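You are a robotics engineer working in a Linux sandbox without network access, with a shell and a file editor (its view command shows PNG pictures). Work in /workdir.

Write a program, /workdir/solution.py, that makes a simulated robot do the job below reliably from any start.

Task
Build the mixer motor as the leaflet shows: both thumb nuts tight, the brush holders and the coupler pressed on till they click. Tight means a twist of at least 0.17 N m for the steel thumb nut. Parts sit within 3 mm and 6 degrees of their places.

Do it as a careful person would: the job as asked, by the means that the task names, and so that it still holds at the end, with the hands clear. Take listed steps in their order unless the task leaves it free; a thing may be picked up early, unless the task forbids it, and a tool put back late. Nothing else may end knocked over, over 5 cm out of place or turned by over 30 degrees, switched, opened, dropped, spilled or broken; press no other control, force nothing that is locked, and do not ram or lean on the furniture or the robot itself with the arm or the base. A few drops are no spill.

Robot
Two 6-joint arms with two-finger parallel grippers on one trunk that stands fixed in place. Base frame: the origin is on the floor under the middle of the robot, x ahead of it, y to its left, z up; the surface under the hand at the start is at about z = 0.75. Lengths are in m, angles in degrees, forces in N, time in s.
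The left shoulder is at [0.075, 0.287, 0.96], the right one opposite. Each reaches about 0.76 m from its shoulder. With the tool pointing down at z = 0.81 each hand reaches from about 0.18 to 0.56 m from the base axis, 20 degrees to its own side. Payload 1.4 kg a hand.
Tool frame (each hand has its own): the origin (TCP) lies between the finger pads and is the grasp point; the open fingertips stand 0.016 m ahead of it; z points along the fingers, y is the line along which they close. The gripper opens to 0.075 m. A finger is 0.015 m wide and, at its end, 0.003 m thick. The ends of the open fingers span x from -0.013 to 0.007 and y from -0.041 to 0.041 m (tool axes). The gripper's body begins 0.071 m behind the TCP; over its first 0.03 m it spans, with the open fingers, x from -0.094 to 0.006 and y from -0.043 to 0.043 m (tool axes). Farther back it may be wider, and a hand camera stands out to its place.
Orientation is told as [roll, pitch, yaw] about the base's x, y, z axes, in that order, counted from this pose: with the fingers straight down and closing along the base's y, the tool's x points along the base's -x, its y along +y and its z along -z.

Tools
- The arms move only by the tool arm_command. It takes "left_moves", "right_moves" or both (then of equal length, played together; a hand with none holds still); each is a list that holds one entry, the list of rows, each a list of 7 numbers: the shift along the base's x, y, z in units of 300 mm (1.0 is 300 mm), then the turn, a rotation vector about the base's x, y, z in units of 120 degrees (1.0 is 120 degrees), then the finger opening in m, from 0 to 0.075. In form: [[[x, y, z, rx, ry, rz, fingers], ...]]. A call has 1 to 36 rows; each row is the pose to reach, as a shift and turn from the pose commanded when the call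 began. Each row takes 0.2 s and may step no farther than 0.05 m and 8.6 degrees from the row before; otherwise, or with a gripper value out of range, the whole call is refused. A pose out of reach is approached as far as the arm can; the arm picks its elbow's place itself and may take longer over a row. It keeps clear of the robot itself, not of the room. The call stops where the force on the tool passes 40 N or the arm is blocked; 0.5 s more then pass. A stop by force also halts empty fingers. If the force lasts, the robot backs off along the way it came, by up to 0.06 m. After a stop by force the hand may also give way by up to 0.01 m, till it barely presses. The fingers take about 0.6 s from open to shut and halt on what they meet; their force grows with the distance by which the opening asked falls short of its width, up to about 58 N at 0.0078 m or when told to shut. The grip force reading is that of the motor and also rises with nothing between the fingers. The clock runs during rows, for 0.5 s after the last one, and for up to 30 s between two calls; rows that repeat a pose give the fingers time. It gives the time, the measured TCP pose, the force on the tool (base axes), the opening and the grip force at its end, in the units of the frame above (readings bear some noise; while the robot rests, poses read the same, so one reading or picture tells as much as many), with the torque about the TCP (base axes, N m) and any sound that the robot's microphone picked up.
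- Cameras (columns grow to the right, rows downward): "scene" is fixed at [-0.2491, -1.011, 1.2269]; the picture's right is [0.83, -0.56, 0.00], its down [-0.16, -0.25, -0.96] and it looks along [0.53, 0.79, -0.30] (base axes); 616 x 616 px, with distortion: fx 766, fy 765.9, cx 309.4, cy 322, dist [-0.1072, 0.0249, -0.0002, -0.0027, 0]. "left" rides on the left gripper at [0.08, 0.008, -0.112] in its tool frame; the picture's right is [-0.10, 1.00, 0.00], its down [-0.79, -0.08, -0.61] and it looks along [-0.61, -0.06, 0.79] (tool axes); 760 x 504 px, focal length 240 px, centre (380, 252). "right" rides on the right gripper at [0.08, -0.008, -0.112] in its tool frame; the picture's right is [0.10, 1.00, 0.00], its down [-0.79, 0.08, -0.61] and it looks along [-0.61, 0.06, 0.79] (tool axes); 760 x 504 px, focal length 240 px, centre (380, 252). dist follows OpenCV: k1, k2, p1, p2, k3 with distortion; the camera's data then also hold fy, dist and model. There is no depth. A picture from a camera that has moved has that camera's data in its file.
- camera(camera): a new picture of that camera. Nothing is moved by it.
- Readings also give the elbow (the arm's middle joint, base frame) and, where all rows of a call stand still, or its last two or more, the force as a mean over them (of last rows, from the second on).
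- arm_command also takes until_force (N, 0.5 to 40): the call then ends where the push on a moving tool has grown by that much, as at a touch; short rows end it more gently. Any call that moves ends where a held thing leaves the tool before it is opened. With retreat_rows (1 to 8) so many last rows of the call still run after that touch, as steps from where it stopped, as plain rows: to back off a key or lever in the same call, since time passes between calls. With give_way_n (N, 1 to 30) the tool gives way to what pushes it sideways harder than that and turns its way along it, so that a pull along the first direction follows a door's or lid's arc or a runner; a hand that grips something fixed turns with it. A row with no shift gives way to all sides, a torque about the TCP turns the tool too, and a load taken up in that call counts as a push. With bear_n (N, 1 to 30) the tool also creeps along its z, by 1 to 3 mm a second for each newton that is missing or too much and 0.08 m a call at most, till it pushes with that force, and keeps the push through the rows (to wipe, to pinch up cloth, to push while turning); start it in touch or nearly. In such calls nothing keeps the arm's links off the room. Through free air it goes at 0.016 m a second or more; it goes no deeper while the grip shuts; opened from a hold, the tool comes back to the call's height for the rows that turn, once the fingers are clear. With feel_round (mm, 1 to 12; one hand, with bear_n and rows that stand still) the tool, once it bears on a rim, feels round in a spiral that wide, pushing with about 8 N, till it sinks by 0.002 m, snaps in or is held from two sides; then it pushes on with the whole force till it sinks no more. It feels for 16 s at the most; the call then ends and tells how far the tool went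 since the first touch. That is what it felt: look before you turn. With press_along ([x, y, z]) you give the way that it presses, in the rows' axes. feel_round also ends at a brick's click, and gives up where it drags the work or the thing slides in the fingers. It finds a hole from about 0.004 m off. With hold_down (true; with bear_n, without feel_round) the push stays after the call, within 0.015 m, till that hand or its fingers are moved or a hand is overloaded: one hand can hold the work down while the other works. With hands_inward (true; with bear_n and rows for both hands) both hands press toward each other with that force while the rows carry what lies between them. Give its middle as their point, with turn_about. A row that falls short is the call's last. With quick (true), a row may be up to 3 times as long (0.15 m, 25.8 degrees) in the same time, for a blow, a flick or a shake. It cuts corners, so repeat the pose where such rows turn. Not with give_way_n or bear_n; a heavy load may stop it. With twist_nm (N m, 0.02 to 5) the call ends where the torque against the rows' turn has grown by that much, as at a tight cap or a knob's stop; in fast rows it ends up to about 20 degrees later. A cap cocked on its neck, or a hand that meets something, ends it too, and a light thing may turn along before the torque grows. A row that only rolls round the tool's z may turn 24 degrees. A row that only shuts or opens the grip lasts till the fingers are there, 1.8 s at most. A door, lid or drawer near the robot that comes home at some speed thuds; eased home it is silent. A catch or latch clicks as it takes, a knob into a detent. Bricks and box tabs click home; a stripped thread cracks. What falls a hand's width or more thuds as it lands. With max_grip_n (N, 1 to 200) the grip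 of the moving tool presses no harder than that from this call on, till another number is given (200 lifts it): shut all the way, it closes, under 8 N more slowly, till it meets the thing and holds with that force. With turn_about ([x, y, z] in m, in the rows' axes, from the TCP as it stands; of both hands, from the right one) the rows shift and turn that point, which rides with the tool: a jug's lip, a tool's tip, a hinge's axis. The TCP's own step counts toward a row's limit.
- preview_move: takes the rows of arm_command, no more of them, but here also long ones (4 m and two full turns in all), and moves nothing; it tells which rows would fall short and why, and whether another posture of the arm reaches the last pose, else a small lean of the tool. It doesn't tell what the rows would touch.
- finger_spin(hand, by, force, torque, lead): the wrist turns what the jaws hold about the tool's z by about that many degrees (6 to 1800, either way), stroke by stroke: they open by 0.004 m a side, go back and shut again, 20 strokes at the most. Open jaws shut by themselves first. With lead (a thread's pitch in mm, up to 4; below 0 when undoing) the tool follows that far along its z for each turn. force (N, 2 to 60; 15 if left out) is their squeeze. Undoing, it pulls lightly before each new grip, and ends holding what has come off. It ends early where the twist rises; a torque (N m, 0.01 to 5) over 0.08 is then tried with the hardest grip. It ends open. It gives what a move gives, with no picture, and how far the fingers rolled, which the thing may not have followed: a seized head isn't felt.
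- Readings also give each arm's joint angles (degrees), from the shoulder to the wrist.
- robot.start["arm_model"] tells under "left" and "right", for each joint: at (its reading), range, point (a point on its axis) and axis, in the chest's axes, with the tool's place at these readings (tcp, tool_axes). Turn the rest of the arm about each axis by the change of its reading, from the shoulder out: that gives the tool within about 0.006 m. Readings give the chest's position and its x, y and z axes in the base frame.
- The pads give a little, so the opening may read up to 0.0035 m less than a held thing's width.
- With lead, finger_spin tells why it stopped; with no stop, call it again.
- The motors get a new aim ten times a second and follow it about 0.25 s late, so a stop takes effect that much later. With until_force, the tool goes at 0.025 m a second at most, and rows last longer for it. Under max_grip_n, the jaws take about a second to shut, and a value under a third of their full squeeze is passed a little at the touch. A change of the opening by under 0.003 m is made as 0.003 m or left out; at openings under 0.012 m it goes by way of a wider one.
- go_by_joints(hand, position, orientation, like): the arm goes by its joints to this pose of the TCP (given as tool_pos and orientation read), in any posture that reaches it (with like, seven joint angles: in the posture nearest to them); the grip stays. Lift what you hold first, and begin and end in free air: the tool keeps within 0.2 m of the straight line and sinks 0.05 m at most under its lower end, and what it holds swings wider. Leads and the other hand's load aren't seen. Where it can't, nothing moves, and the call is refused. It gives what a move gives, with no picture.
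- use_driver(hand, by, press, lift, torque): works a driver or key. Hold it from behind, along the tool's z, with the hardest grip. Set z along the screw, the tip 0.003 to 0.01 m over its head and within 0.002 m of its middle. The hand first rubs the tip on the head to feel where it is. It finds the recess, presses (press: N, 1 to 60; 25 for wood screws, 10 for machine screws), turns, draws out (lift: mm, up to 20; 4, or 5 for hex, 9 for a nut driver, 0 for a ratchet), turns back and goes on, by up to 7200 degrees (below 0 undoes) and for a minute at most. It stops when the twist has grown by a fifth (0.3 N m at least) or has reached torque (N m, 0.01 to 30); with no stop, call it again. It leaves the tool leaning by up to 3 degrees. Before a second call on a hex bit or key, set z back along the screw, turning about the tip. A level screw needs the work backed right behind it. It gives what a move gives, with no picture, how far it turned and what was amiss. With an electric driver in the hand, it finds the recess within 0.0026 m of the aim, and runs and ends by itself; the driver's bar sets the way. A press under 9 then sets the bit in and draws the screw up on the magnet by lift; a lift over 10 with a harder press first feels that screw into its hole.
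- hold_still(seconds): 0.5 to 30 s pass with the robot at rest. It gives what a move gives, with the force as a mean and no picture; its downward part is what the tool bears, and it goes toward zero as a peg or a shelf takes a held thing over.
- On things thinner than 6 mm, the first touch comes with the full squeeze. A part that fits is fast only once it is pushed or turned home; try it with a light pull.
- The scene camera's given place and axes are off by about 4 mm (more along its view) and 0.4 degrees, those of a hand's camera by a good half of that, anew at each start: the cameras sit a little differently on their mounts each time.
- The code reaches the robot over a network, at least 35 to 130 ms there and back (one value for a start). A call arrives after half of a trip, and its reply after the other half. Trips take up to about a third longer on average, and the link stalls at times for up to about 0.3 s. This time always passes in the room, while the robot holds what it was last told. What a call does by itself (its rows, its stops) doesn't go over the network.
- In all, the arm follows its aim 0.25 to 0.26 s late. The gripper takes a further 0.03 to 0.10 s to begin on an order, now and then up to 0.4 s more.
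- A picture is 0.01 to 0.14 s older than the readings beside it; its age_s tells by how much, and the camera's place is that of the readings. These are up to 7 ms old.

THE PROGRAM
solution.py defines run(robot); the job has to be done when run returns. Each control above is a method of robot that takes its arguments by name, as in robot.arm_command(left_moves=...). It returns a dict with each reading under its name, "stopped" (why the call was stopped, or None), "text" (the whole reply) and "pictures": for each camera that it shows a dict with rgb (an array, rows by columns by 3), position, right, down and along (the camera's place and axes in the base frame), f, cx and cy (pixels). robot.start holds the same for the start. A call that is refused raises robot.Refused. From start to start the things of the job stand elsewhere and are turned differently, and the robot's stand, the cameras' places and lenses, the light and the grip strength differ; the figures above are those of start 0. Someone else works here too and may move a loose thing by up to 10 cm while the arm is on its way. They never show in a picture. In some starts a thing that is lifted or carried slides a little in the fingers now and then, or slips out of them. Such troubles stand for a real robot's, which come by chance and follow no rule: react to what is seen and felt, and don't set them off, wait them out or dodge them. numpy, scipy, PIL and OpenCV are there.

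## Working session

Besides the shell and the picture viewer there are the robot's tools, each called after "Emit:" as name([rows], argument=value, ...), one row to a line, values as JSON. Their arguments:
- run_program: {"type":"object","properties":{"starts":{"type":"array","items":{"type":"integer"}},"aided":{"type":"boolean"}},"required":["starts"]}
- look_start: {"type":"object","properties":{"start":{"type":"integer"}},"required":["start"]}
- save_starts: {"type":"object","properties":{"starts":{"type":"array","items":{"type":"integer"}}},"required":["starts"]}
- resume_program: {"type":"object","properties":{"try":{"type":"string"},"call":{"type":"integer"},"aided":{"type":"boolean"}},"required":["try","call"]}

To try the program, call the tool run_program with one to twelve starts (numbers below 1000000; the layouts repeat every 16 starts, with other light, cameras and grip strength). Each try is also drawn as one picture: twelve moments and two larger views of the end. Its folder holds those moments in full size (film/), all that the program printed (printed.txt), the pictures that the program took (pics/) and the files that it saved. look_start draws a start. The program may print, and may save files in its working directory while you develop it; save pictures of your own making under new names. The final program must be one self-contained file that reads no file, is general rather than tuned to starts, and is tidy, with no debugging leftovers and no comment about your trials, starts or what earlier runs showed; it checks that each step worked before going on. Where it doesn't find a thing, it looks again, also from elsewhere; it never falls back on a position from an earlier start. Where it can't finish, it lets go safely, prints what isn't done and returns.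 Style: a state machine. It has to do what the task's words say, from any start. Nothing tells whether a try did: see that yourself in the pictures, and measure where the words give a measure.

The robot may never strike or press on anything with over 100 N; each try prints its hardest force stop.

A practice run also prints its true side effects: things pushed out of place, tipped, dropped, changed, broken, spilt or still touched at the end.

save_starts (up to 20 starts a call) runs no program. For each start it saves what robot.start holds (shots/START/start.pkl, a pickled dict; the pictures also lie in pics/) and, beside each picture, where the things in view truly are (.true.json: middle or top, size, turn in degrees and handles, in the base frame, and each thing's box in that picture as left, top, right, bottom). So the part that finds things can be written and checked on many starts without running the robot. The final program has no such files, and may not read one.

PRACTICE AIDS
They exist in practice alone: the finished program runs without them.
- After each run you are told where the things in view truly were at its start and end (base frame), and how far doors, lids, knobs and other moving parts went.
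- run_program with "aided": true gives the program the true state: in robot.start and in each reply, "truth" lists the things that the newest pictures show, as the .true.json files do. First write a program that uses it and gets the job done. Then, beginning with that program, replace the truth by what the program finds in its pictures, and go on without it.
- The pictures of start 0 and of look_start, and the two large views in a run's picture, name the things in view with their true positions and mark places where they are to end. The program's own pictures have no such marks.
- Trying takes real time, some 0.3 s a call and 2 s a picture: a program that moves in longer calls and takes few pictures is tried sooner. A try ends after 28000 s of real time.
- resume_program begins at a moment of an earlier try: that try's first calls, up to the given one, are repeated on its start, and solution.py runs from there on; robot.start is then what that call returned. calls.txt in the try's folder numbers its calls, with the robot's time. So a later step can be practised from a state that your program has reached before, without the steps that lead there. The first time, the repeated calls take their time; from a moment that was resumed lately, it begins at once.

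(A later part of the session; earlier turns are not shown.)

View /tmp/leaf.png

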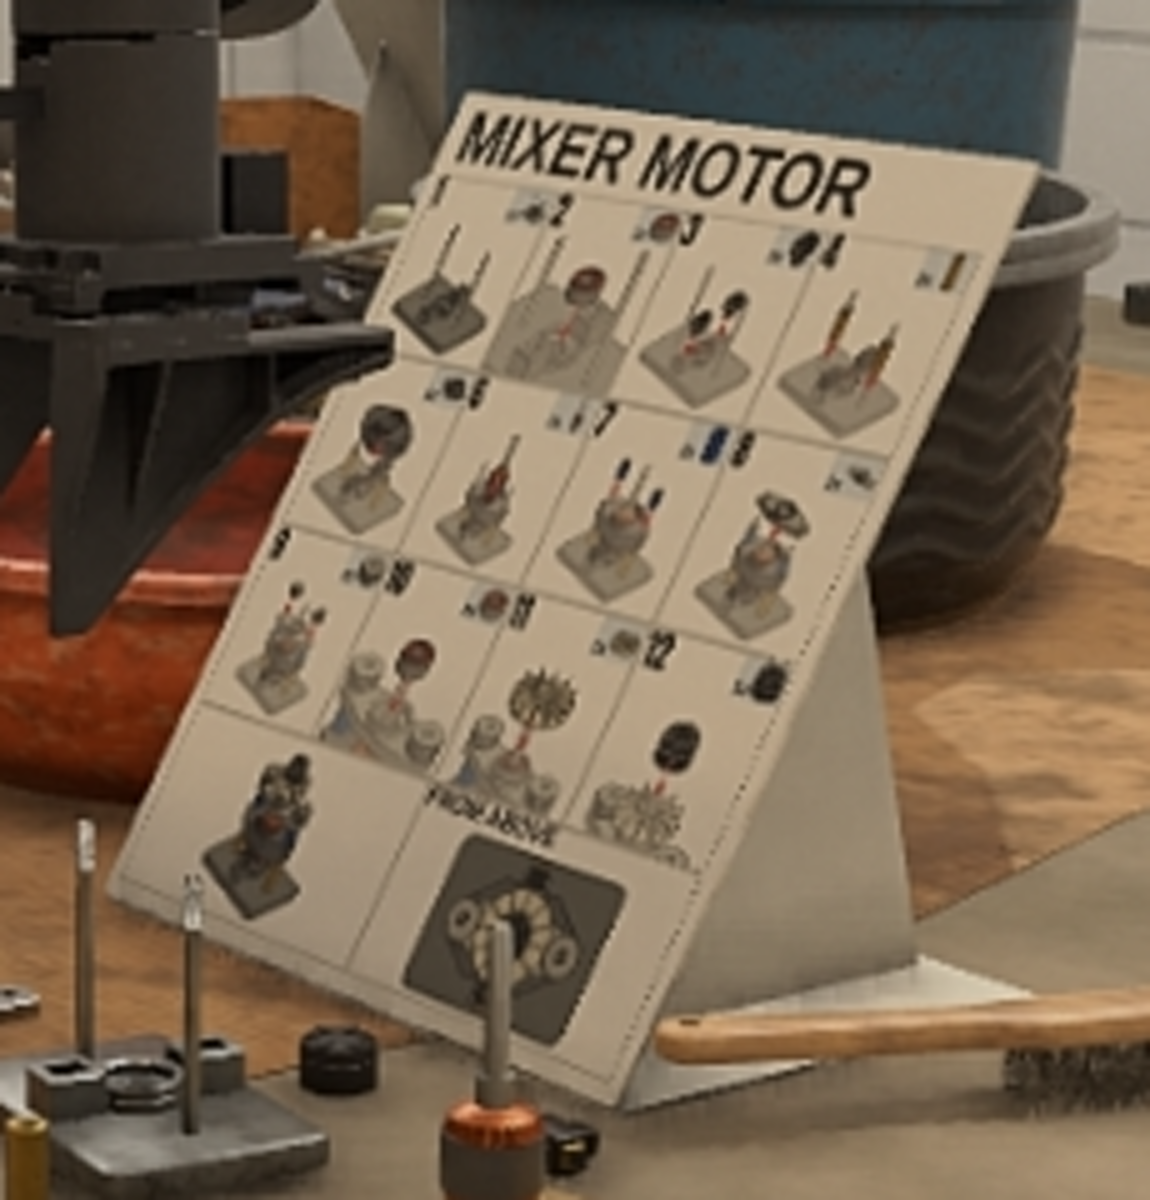

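View /tmp/sc0.png

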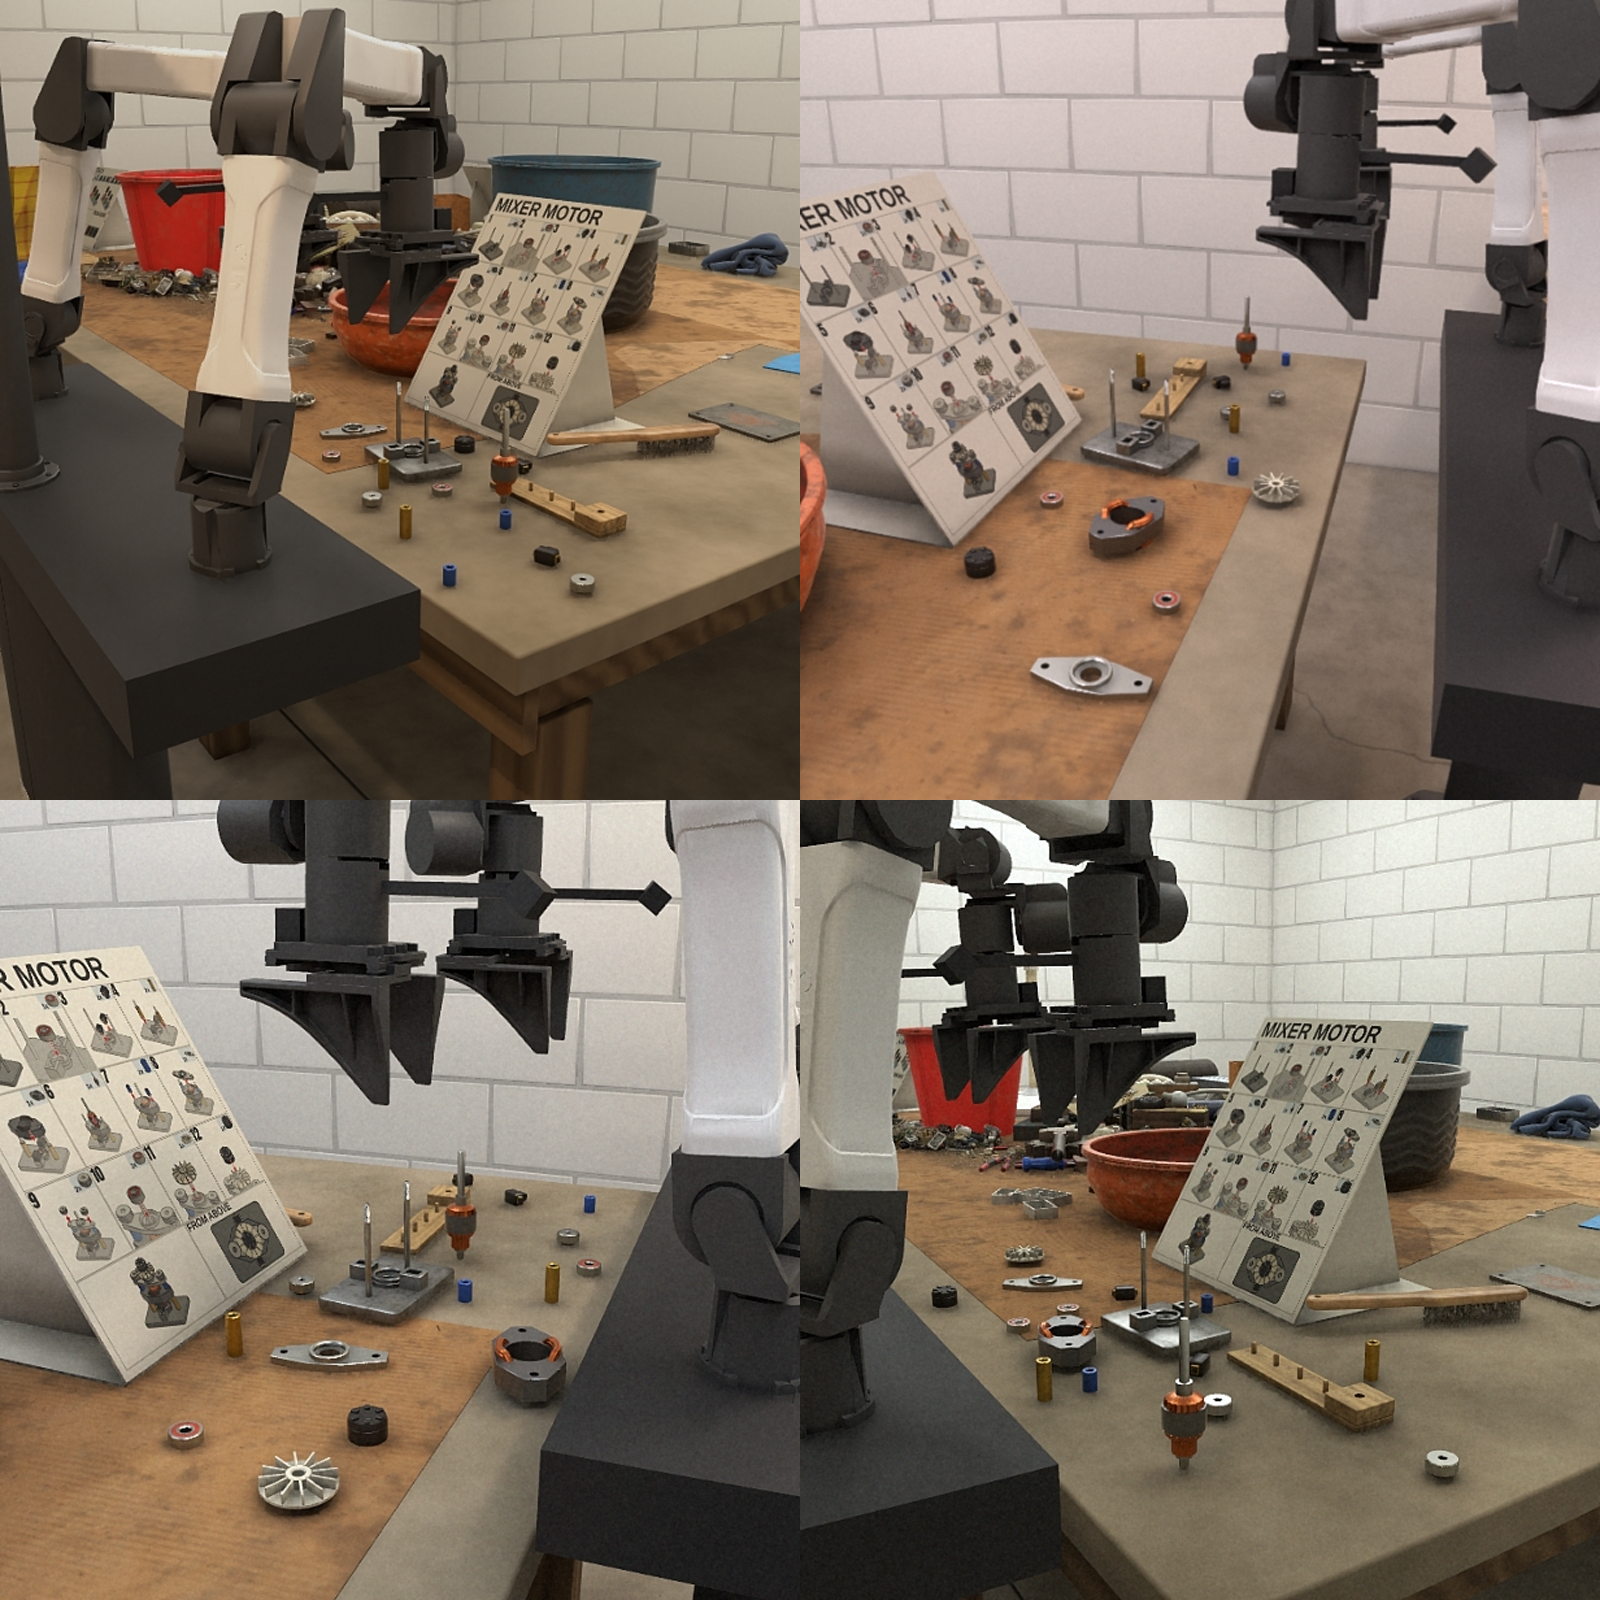

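View /tmp/sc1.png

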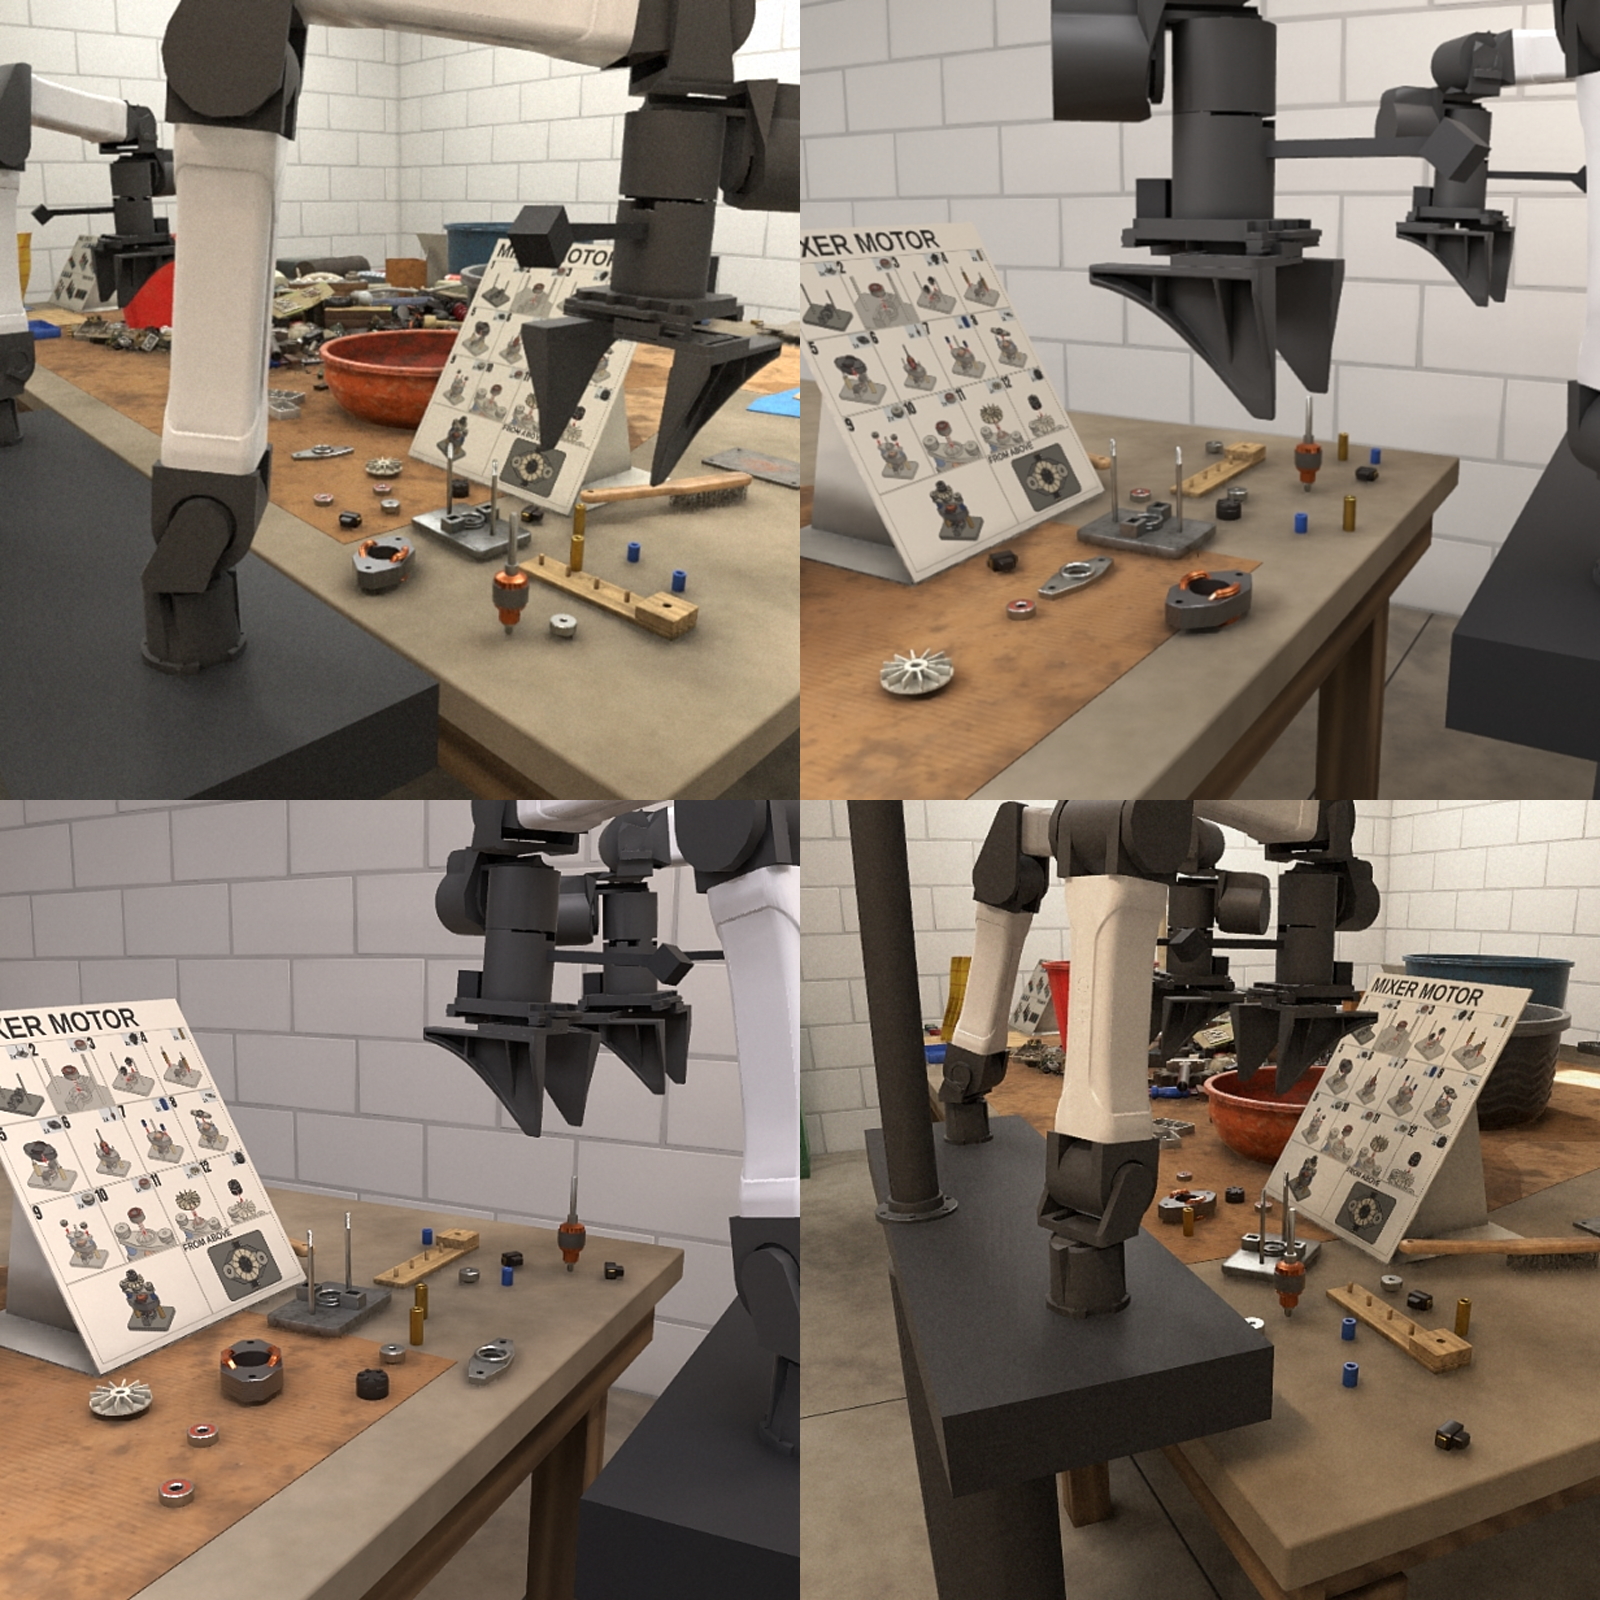

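View /tmp/sc3.png

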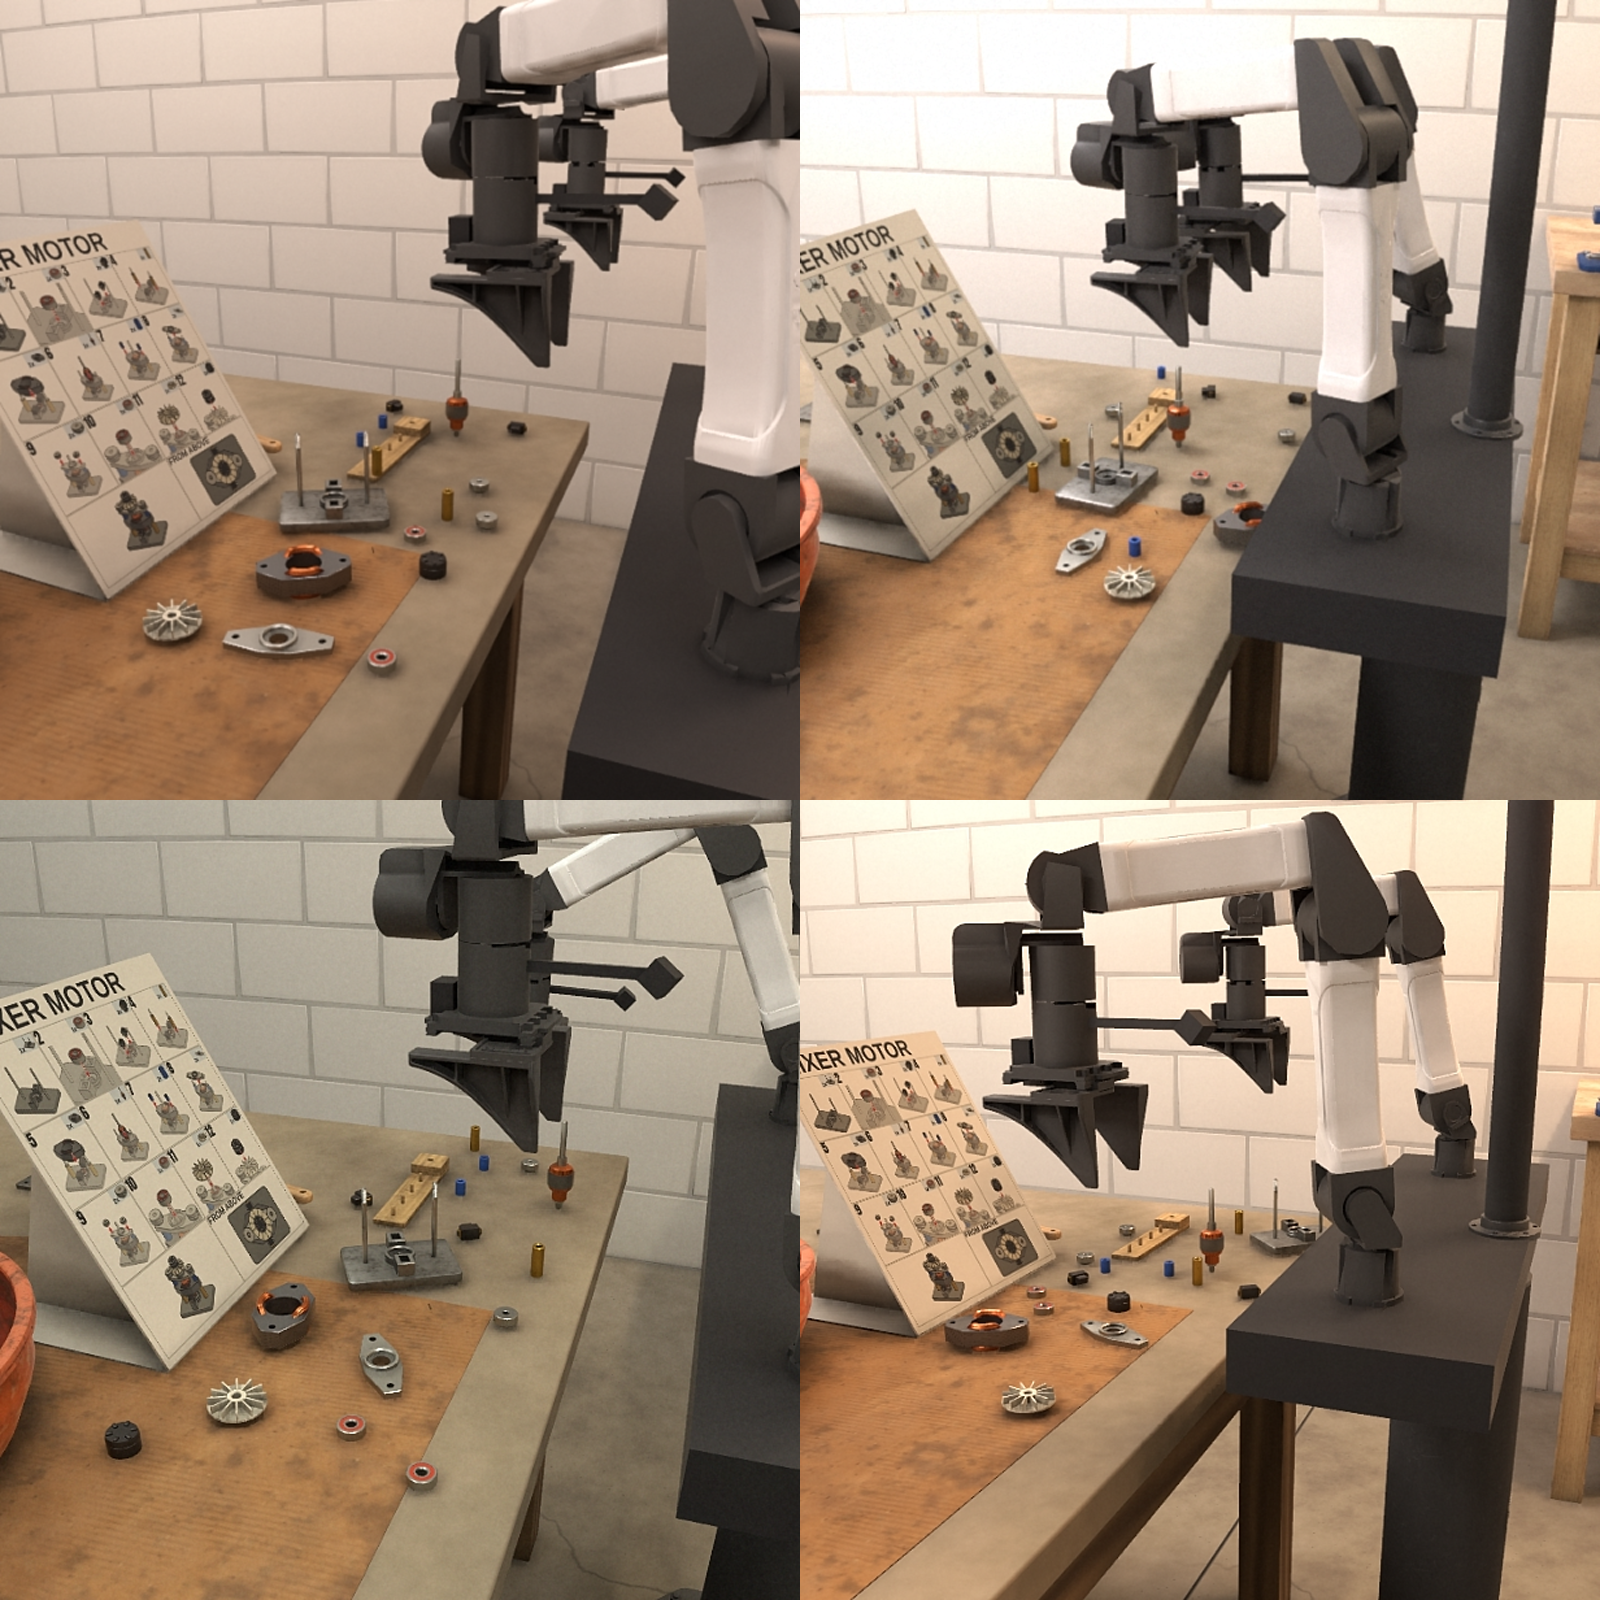

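```bash
cd /workdir; mkdir -p dev; cat > solution.py <<'E'
import numpy as np, os, sys, time, pickle
from scipy.spatial.transform import Rotation as Rot
R0=np.diag([-1.,1,-1])
def run(robot):
    print(os.getcwd(), os.listdir('.'), sys.path, os.cpu_count())
    st=robot.start
    print(st.keys()); print(st.get('truth'))
    print([a for a in dir(robot) if not a.startswith('_')])
    cmd={h:(np.array(st[h+'_tool_pos']),Rot.from_euler('xyz',st[h+'_orientation'],degrees=True)) for h in('left','right')}
    def go(h,p,rpy,w=0.075,**k):
        p=np.array(p);R=Rot.from_euler('xyz',rpy,degrees=True)
        dp=p-cmd[h][0]; rv=(R*cmd[h][1].inv()).as_rotvec(degrees=True)
        n=int(max(np.linalg.norm(dp)/.03,np.linalg.norm(rv)/7))+1
        rows=[[*(dp*i/n/.3),*(rv*i/n/120),w] for i in range(1,n+1)]
        t=time.time()
        r=robot.arm_command(**{h+'_moves':[[list(map(float,x)) for x in rows]]},**k)
        cmd[h]=(p,R)
        print('GO',h,p,rpy,'dt',round(time.time()-t,2),list(r['pictures'].keys()) if r.get('pictures') else None)
        print('  ',r[h+'_tool_pos'],r[h+'_orientation'],r[h+'_wrist_force'],r[h+'_joint angles'],r['stopped'],r['t'])
        return r
    def pic(c):
        t=time.time(); r=robot.camera(camera=c); print('PIC',c,round(time.time()-t,2),r['t'] if 't' in r else None,r.keys()); return r
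    r=go('right',[.3,-.3,1.0],[0,0,0]); print(r['text']); print(r.get('truth'))
    go('left',[.45,.05,1.0],[0,-20,0]); r=pic('left'); print(r['text'])
    go('left',[.55,.05,1.0],[0,-20,0]); pic('left')
    go('left',[.55,.05,.92],[0,-20,0]); pic('left')
    go('left',[.5,.05,1.0],[0,0,0]); pic('left')
    go('left',[.485,.047,.90],[0,0,0]); pic('left');pic('scene')
    go('left',[.485,.047,.90],[0,0,60]); pic('left')
    go('left',[.485,.047,.90],[0,0,-60]); pic('left')
    go('left',[.484,.2,.90],[0,0,0]);
    go('left',[.484,.2,.79],[0,0,0]); pic('left')
    go('left',[.486,.377,.80],[0,0,0]); pic('left')
    go('left',[.366,.348,.82],[0,0,0]); pic('left')
    go('right',[.435,-.288,.80],[0,0,0]); pic('right')
    go('right',[.435,-.288,.79],[0,0,70]); pic('right')
    go('right',[.435,-.288,.79],[0,0,-70]); pic('right')
    go('right',[.417,-.36,.79],[0,0,0]); pic('right');pic('scene')
E
```

```text
(no output)
```

Emit:
run_program(starts=[0], aided=true)

```text
start 0: the program ran to its end; ended at 36 s after 32 calls; force stops 0; side effects: mx stator is still touched; picture: runs/002_start0/film.png
truly, at the start (base frame, m): motor frame middle [0.485, 0.047, 0.804], turned -96.0 degrees; ball bearing middle [0.401, 0.122, 0.755], turned -180.0 degrees; ball bearing middle [0.455, -0.065, 0.755], turned 107.0 degrees; long brass pillar middle [0.404, -0.007, 0.769], turned -178.0 degrees; short blue pillar middle [0.454, -0.191, 0.76], turned 66.0 degrees; long brass pillar middle [0.342, -0.148, 0.769], turned 108.0 degrees; short blue pillar middle [0.314, -0.271, 0.76], turned -60.0 degrees; stator middle [0.366, 0.348, 0.766], turned 129.0 degrees; armature middle [0.5, -0.132, 0.811], turned 93.0 degrees; bearing bridge middle [0.484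, 0.2, 0.756], turned 164.0 degrees; cooling fan middle [0.486, 0.377, 0.759], turned 145.0 degrees; brush holder middle [0.593, -0.06, 0.758], turned -5.0 degrees; steel thumb nut middle [0.417, -0.36, 0.757], turned 46.0 degrees; brush holder middle [0.435, -0.288, 0.758], turned 20.0 degrees; steel thumb nut middle [0.36, -0.049, 0.757], turned -161.0 degrees; black coupler middle [0.579, 0.05, 0.759], turned 145.0 degrees
truly, at the end (base frame, m): motor frame middle [0.485, 0.047, 0.804], turned -96.0 degrees; ball bearing middle [0.401, 0.122, 0.755], turned -180.0 degrees; ball bearing middle [0.455, -0.065, 0.755], turned 107.0 degrees; long brass pillar middle [0.404, -0.007, 0.769], turned -178.0 degrees; short blue pillar middle [0.454, -0.191, 0.76], turned 66.0 degrees; long brass pillar middle [0.342, -0.148, 0.769], turned 108.0 degrees; short blue pillar middle [0.314, -0.271, 0.76], turned -60.0 degrees; stator middle [0.315, 0.351, 0.766], turned 88.0 degrees; armature middle [0.5, -0.132, 0.811], turned 93.0 degrees; bearing bridge middle [0.484, 0.2, 0.756], turned 164.0 degrees; cooling fan middle [0.489, 0.381, 0.759], turned 117.0 degrees; brush holder middle [0.593, -0.06, 0.758], turned -5.0 degrees; steel thumb nut middle [0.417, -0.36, 0.757], turned 46.0 degrees; brush holder middle [0.435, -0.288, 0.758], turned 20.0 degrees; steel thumb nut middle [0.36, -0.049, 0.757], turned -161.0 degrees; black coupler middle [0.579, 0.05, 0.759], turned 145.0 degrees
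es'])
GO left [0.485 0.047 0.9  ] [0, 0, 60] dt 1.02 None
   [0.4353, 0.0474, 0.86] [-0.1, -9.5, 59.7] [5.2, -3.2, -0.3] [31.9, 44.0, 0.0, 69.9, 66.2, 99.5, 91.6] None 11.3
PIC left 0.83 None dict_keys(['stopped', 'text', 'taken', 'truth', 'pictures'])
GO left [0.485 0.047 0.9  ] [0, 0, -60] dt 1.68 None
   [0.4365, 0.049, 0.8614] [0.0, -9.5, -59.8] [-1.6, 0.5, -0.2] [34.5, 45.0, 0.0, 68.0, 58.3, 86.0, -24.9] None 15.6
PIC left 0.87 None dict_keys(['stopped', 'text', 'taken', 'truth', 'pictures'])
GO left [0.484 0.2   0.9  ] [0, 0, 0] dt 0.97 None
   [0.4354, 0.1998, 0.8612] [-0.2, -9.6, -0.2] [2.4, -1.1, 0.1] [14.3, 30.3, 0.0, 92.6, 47.8, 92.1, 13.9] None 18.0
GO left [0.484 0.2   0.79 ] [0, 0, 0] dt 0.54 None
   [0.4378, 0.1993, 0.766] [-0.8, -10.1, -0.1] [-0.9, 0.8, 9.5] [14.1, 40.1, 0.0, 100.7, 29.2, 91.7, 13.8] None 19.4
PIC left 0.74 None dict_keys(['stopped', 'text', 'taken', 'truth', 'pictures'])
GO left [0.486 0.377 0.8  ] [0, 0, 0] dt 0.75 None
   [0.4398, 0.3718, 0.7665] [-1.2, -10.8, 0.0] [0.5, 1.0, -0.3] [-10.9, 39.0, 0.0, 102.4, 28.2, 86.8, -10.7] None 21.2
PIC left 0.88 None dict_keys(['stopped', 'text', 'taken', 'truth', 'pictures'])
GO left [0.366 0.348 0.82 ] [0, 0, 0] dt 0.75 None
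   [0.3393, 0.3515, 0.7848] [0.0, -14.1, 0.1] [4.1, 0.8, 0.1] [-10.4, 16.7, 0.0, 133.9, 15.5, 87.5, -10.0] None 22.9
PIC left 0.64 None dict_keys(['stopped', 'text', 'taken', 'truth', 'pictures'])
GO right [ 0.435 -0.288  0.8  ] [0, 0, 0] dt 1.42 None
   [0.4342, -0.2894, 0.8] [0.1, -0.1, 0.0] [-2.9, -0.3, 0.8] [1.4, 41.4, 0.0, 90.2, 48.3, 89.9, 1.4] None 25.3
PIC right 0.6 None dict_keys(['stopped', 'text', 'taken', 'truth', 'pictures'])
GO right [ 0.435 -0.288  0.79 ] [0, 0, 70] dt 1.68 None
   [0.4343, -0.2893, 0.788] [0.1, 0.1, 69.6] [1.8, 0.1, -0.8] [7.6, 38.2, 0.0, 99.1, 42.8, 90.0, -62.0] None 28.2
PIC right 0.89 None dict_keys(['stopped', 'text', 'taken', 'truth', 'pictures'])
GO right [ 0.435 -0.288  0.79 ] [0, 0, -70] dt 2.69 None
   [0.4342, -0.2872, 0.7883] [-0.5, 0.2, -69.9] [-1.9, 0.3, -1.0] [-4.1, 38.1, 0.0, 99.3, 43.2, 90.1, 65.7] None 33.0
PIC right 0.6 None dict_keys(['stopped', 'text', 'taken', 'truth', 'pictures'])
GO right [ 0.417 -0.36   0.79 ] [0, 0, 0] dt 1.71 None
   [0.4168, -0.358, 0.7885] [-0.1, 0.2, 0.2] [-1.9, -0.2, -0.9] [-8.2, 40.4, 0.0, 95.1, 44.7, 90.1, -8.4] None 35.9
PIC right 0.86 None dict_keys(['stopped', 'text', 'taken', 'truth', 'pictures'])
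PIC scene 0.7 None dict_keys(['stopped', 'text', 'taken', 'truth', 'pictures'])
```

```bash
cd /workdir; ls runs/002_start0 runs/002_start0/*/ | head -80; cut -c1-900 runs/002_start0/printed.txt | head -70 | grep -v "^left_\|^right_"; head -8 runs/002_start0/calls.txt | cut -c1-300
```

```text
runs/002_start0:
calls.txt
film
film.png
pics
printed.txt
solution.py

runs/002_start0/film/:
00_0s.png
01_6s.png
02_6s.png
03_9s.png
04_16s.png
05_21s.png
06_21s.png
07_28s.png
08_36s.png
09_36s.png
10_36s.png
11_36s.png

runs/002_start0/pics/:
000_left.json
000_left.png
000_right.json
000_right.png
000_scene.json
000_scene.png
003_left.json
003_left.png
005_left.json
005_left.png
008_left.json
008_left.png
010_left.json
010_left.png
012_left.json
012_left.png
013_scene.json
013_scene.png
015_left.json
015_left.png
018_left.json
018_left.png
021_left.json
021_left.png
024_left.json
024_left.png
026_left.json
026_left.png
028_right.json
028_right.png
031_right.json
031_right.png
033_right.json
033_right.png
036_right.json
036_right.png
037_scene.json
037_scene.png
dict_keys(['stopped', 'text', 't', 'left_tool_pos', 'left_orientation', 'left_wrist_force', 'left_torque', 'left_width', 'left_finger_force', 'left_joint angles', 'left_elbow', 'right_tool_pos', 'right_orientation', 'right_wrist_force', 'right_torque', 'right_width', 'right_finger_force', 'right_joint angles', 'right_elbow', 'chest position', 'chest axes', 'truth', 'pictures', 'arm_model'])
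[{'name': 'motor frame', 'centre': [0.485, 0.047, 0.804], 'size': [0.13, 0.09, 0.108], 'yaw': -96.0, 'tilt': 0, 'foot_top_z': [0.75, 0.858]}, {'name': 'ball bearing', 'centre': [0.401, 0.122, 0.755], 'size': [0.026, 0.026, 0.01], 'yaw': -180.0, 'tilt': 0, 'foot_top_z': [0.75, 0.76]}, {'name': 'ball bearing', 'centre': [0.455, -0.065, 0.755], 'size': [0.026, 0.026, 0.01], 'yaw': 107.0, 'tilt': 0, 'foot_top_z': [0.75, 0.76]}, {'name': 'long brass pillar', 'centre': [0.404, -0.007, 0.769], 'size': [0.014, 0.014, 0.038], 'yaw': -178.0, 'tilt': 0, 'foot_top_z': [0.75, 0.788]}, {'name': 'short blue pillar', 'centre': [0.454, -0.191, 0.76], 'size': [0.014, 0.014, 0.02], 'yaw': 66.0, 'tilt': 0, 'foot_top_z': [0.75, 0.77]}, {'name': 'long brass pillar', 'centre': [0.342, -0.148, 0.769], 'size': [0.014, 0.014, 0.038], 'yaw': 108.0, 'tilt': 0, 'foot_top_z': [0.75, 0.788]}, {'name': 'short blue pill
['Refused', 'start']
GO right [ 0.3 -0.3  1. ] [0, 0, 0] dt 0.75 None
   [0.2997, -0.3004, 0.9982] [0.1, 0.1, -0.1] [1.9, 0.5, 1.3] [-0.2, 2.7, 0.0, 97.7, 79.7, 89.9, -0.1] None 1.8
t: 1.8
right joints allow a turn about the tool's z of: [120.0, -120.0]
chest position: [0.0, -0.0001, 0.96]
chest axes: [[1.0, 0.0, 0.0], [0.0, 1.0, 0.0], [0.0, 0.0, 1.0]]
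[{'name': 'motor frame', 'centre': [0.485, 0.047, 0.804], 'size': [0.13, 0.09, 0.108], 'yaw': -96.0, 'tilt': 0, 'foot_top_z': [0.75, 0.858]}, {'name': 'ball bearing', 'centre': [0.401, 0.122, 0.755], 'size': [0.026, 0.026, 0.01], 'yaw': -180.0, 'tilt': 0, 'foot_top_z': [0.75, 0.76]}, {'name': 'ball bearing', 'centre': [0.455, -0.065, 0.755], 'size': [0.026, 0.026, 0.01], 'yaw': 107.0, 'tilt': 0, 'foot_top_z': [0.75, 0.76]}, {'name': 'long brass pillar', 'centre': [0.404, -0.007, 0.769], 'size': [0.014, 0.014, 0.038], 'yaw': -178.0, 'tilt': 0, 'foot_top_z': [0.75, 0.788]}, {'name': 'short blue pillar', 'centre': [0.454, -0.191, 0.76], 'size': [0.014, 0.014, 0.02], 'yaw': 66.0, 'tilt': 0, 'foot_top_z': [0.75, 0.77]}, {'name': 'long brass pillar', 'centre': [0.342, -0.148, 0.769], 'size': [0.014, 0.014, 0.038], 'yaw': 108.0, 'tilt': 0, 'foot_top_z': [0.75, 0.788]}, {'name': 'short blue pill
GO left [0.45 0.05 1.  ] [0, -20, 0] dt 0.78 None
   [0.449, 0.0475, 1.0009] [-0.2, -19.9, 0.1] [-4.1, 4.2, -2.5] [34.0, 40.2, 0.0, 44.7, 78.2, 100.8, 32.4] None 3.8
PIC left 0.81 None dict_keys(['stopped', 'text', 'taken', 'truth', 'pictures'])
taken
GO left [0.55 0.05 1.  ] [0, -20, 0] dt 0.4 None
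   [0.4768, 0.0491, 1.002] [-0.1, -20.3, 0.1] [-1.6, 0.5, -1.1] [32.0, 53.3, 0.0, 20.5, 88.8, 100.6, 30.5] None 4.8
PIC left 0.58 None dict_keys(['stopped', 'text', 'taken', 'truth', 'pictures'])
GO left [0.55 0.05 0.92] [0, -20, 0] dt 0.48 None
   [0.4768, 0.0496, 0.9168] [0.2, -20.0, 0.0] [1.4, -1.4, 0.0] [32.0, 42.9, 0.0, 59.6, 60.5, 100.6, 30.5] None 6.0
PIC left 0.78 None dict_keys(['stopped', 'text', 'taken', 'truth', 'pictures'])
GO left [0.5  0.05 1.  ] [0, 0, 0] dt 0.49 None
   [0.4507, 0.0498, 0.9639] [-0.1, -9.8, -0.3] [-5.3, 2.9, -1.8] [31.7, 52.3, 0.0, 31.3, 87.9, 95.0, 31.0] None 7.3
PIC left 0.57 None dict_keys(['stopped', 'text', 'taken', 'truth', 'pictures'])
GO left [0.485 0.047 0.9  ] [0, 0, 0] dt 0.6 None
   [0.4358, 0.0513, 0.8591] [0.1, -9.4, -0.3] [2.1, -2.1, 1.4] [32.4, 44.7, 0.0, 69.1, 58.2, 95.0, 31.8] None 8.7
PIC left 0.54 None dict_keys(['stopped', 'text', 'taken', 'truth', 'pictures'])
PIC scene 0.67 None dict_keys(['stopped', 'text', 'taken', 'truth', 'pictures'])
GO left [0.485 0.047 0.9  ] [0, 0, 60] dt 1.02 None
   [0.4353, 0.0474, 0.86] [-0.1, -9.5, 59.7] [5.2, -3.2, -0.3] [31.9, 44.0, 0.0, 69.9, 66.2, 99.5, 91.6] None 11.3
PIC left 0.83 None dict_keys(['stopped', 'text', 'taken', 'truth', 'pictures'])
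GO left [0.485 0.047 0.9  ] [0, 0, -60] dt 1.68 None
   [0.4365, 0.049, 0.8614] [0.0, -9.5, -59.8] [-1.6, 0.5, -0.2] [34.5, 45.0, 0.0, 68.0, 58.3, 86.0, -24.9] None 15.6
PIC left 0.87 None dict_keys(['stopped', 'text', 'taken', 'truth', 'pictures'])
GO left [0.484 0.2   0.9  ] [0, 0, 0] dt 0.97 None
   [0.4354, 0.1998, 0.8612] [-0.2, -9.6, -0.2] [2.4, -1.1, 0.1] [14.3, 30.3, 0.0, 92.6, 47.8, 92.1, 13.9] None 18.0
GO left [0.484 0.2   0.79 ] [0, 0, 0] dt 0.54 None
   [0.4378, 0.1993, 0.766] [-0.8, -10.1, -0.1] [-0.9, 0.8, 9.5] [14.1, 40.1, 0.0, 100.7, 29.2, 91.7, 13.8] None 19.4
PIC left 0.74 None dict_keys(['stopped', 'text', 'taken', 'truth', 'pictures'])
GO left [0.486 0.377 0.8  ] [0, 0, 0] dt 0.75 None
   [0.4398, 0.3718, 0.7665] [-1.2, -10.8, 0.0] [0.5, 1.0, -0.3] [-10.9, 39.0, 0.0, 102.4, 28.2, 86.8, -10.7] None 21.2
PIC left 0.88 None dict_keys(['stopped', 'text', 'taken', 'truth', 'pictures'])
GO left [0.366 0.348 0.82 ] [0, 0, 0] dt 0.75 None
   [0.3393, 0.3515, 0.7848] [0.0, -14.1, 0.1] [4.1, 0.8, 0.1] [-10.4, 16.7, 0.0, 133.9, 15.5, 87.5, -10.0] None 22.9
PIC left 0.64 None dict_keys(['stopped', 'text', 'taken', 'truth', 'pictures'])
GO right [ 0.435 -0.288  0.8  ] [0, 0, 0] dt 1.42 None
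   [0.4342, -0.2894, 0.8] [0.1, -0.1, 0.0] [-2.9, -0.3, 0.8] [1.4, 41.4, 0.0, 90.2, 48.3, 89.9, 1.4] None 25.3
PIC right 0.6 None dict_keys(['stopped', 'text', 'taken', 'truth', 'pictures'])
GO right [ 0.435 -0.288  0.79 ] [0, 0, 70] dt 1.68 None
   [0.4343, -0.2893, 0.788] [0.1, 0.1, 69.6] [1.8, 0.1, -0.8] [7.6, 38.2, 0.0, 99.1, 42.8, 90.0, -62.0] None 28.2
PIC right 0.89 None dict_keys(['stopped', 'text', 'taken', 'truth', 'pictures'])
GO right [ 0.435 -0.288  0.79 ] [0, 0, -70] dt 2.69 None
   [0.4342, -0.2872, 0.7883] [-0.5, 0.2, -69.9] [-1.9, 0.3, -1.0] [-4.1, 38.1, 0.0, 99.3, 43.2, 90.1, 65.7] None 33.0
PIC right 0.6 None dict_keys(['stopped', 'text', 'taken', 'truth', 'pictures'])
1 1.8 s arm_command
2 3.8 s arm_command
3 3.8 s camera
4 4.8 s arm_command
5 4.8 s camera
6 6.0 s arm_command
7 6.1 s camera
8 7.3 s arm_command
```

```bash
cd /workdir; cat > dev/tile.py <<'E'
import sys,cv2,numpy as np
# tile.py out cols scale [crop x0,y0,x1,y1|-] files...
out,cols,sc,crop=sys.argv[1],int(sys.argv[2]),float(sys.argv[3]),sys.argv[4]
ims=[]
for f in sys.argv[5:]:
    im=cv2.imread(f)
    if crop!='-':
        x0,y0,x1,y1=map(int,crop.split(',')); im=im[y0:y1,x0:x1]
    im=cv2.resize(im,None,fx=sc,fy=sc,interpolation=cv2.INTER_CUBIC if sc>1 else cv2.INTER_AREA)
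    cv2.putText(im,f.split('/')[-1][:-4],(4,14),0,.5,(0,255,255),1)
    ims.append(im)
h=max(i.shape[0] for i in ims);w=max(i.shape[1] for i in ims)
ims=[cv2.copyMakeBorder(i,0,h-i.shape[0],0,w-i.shape[1],0) for i in ims]
while len(ims)%cols: ims.append(np.zeros_like(ims[0]))
cv2.imwrite(out,np.vstack([np.hstack(ims[i:i+cols]) for i in range(0,len(ims),cols)]))
E
P=runs/002_start0/pics; python3 dev/tile.py /tmp/t.png 2 1 - $P/005_left.png $P/008_left.png $P/012_left.png $P/015_left.png $P/021_left.png $P/024_left.png;  python3 dev/tile.py /tmp/t2.png 2 2.5 230,110,530,330 $P/028_right.png $P/031_right.png $P/033_right.png $P/036_right.png
```

```text
(no output)
```

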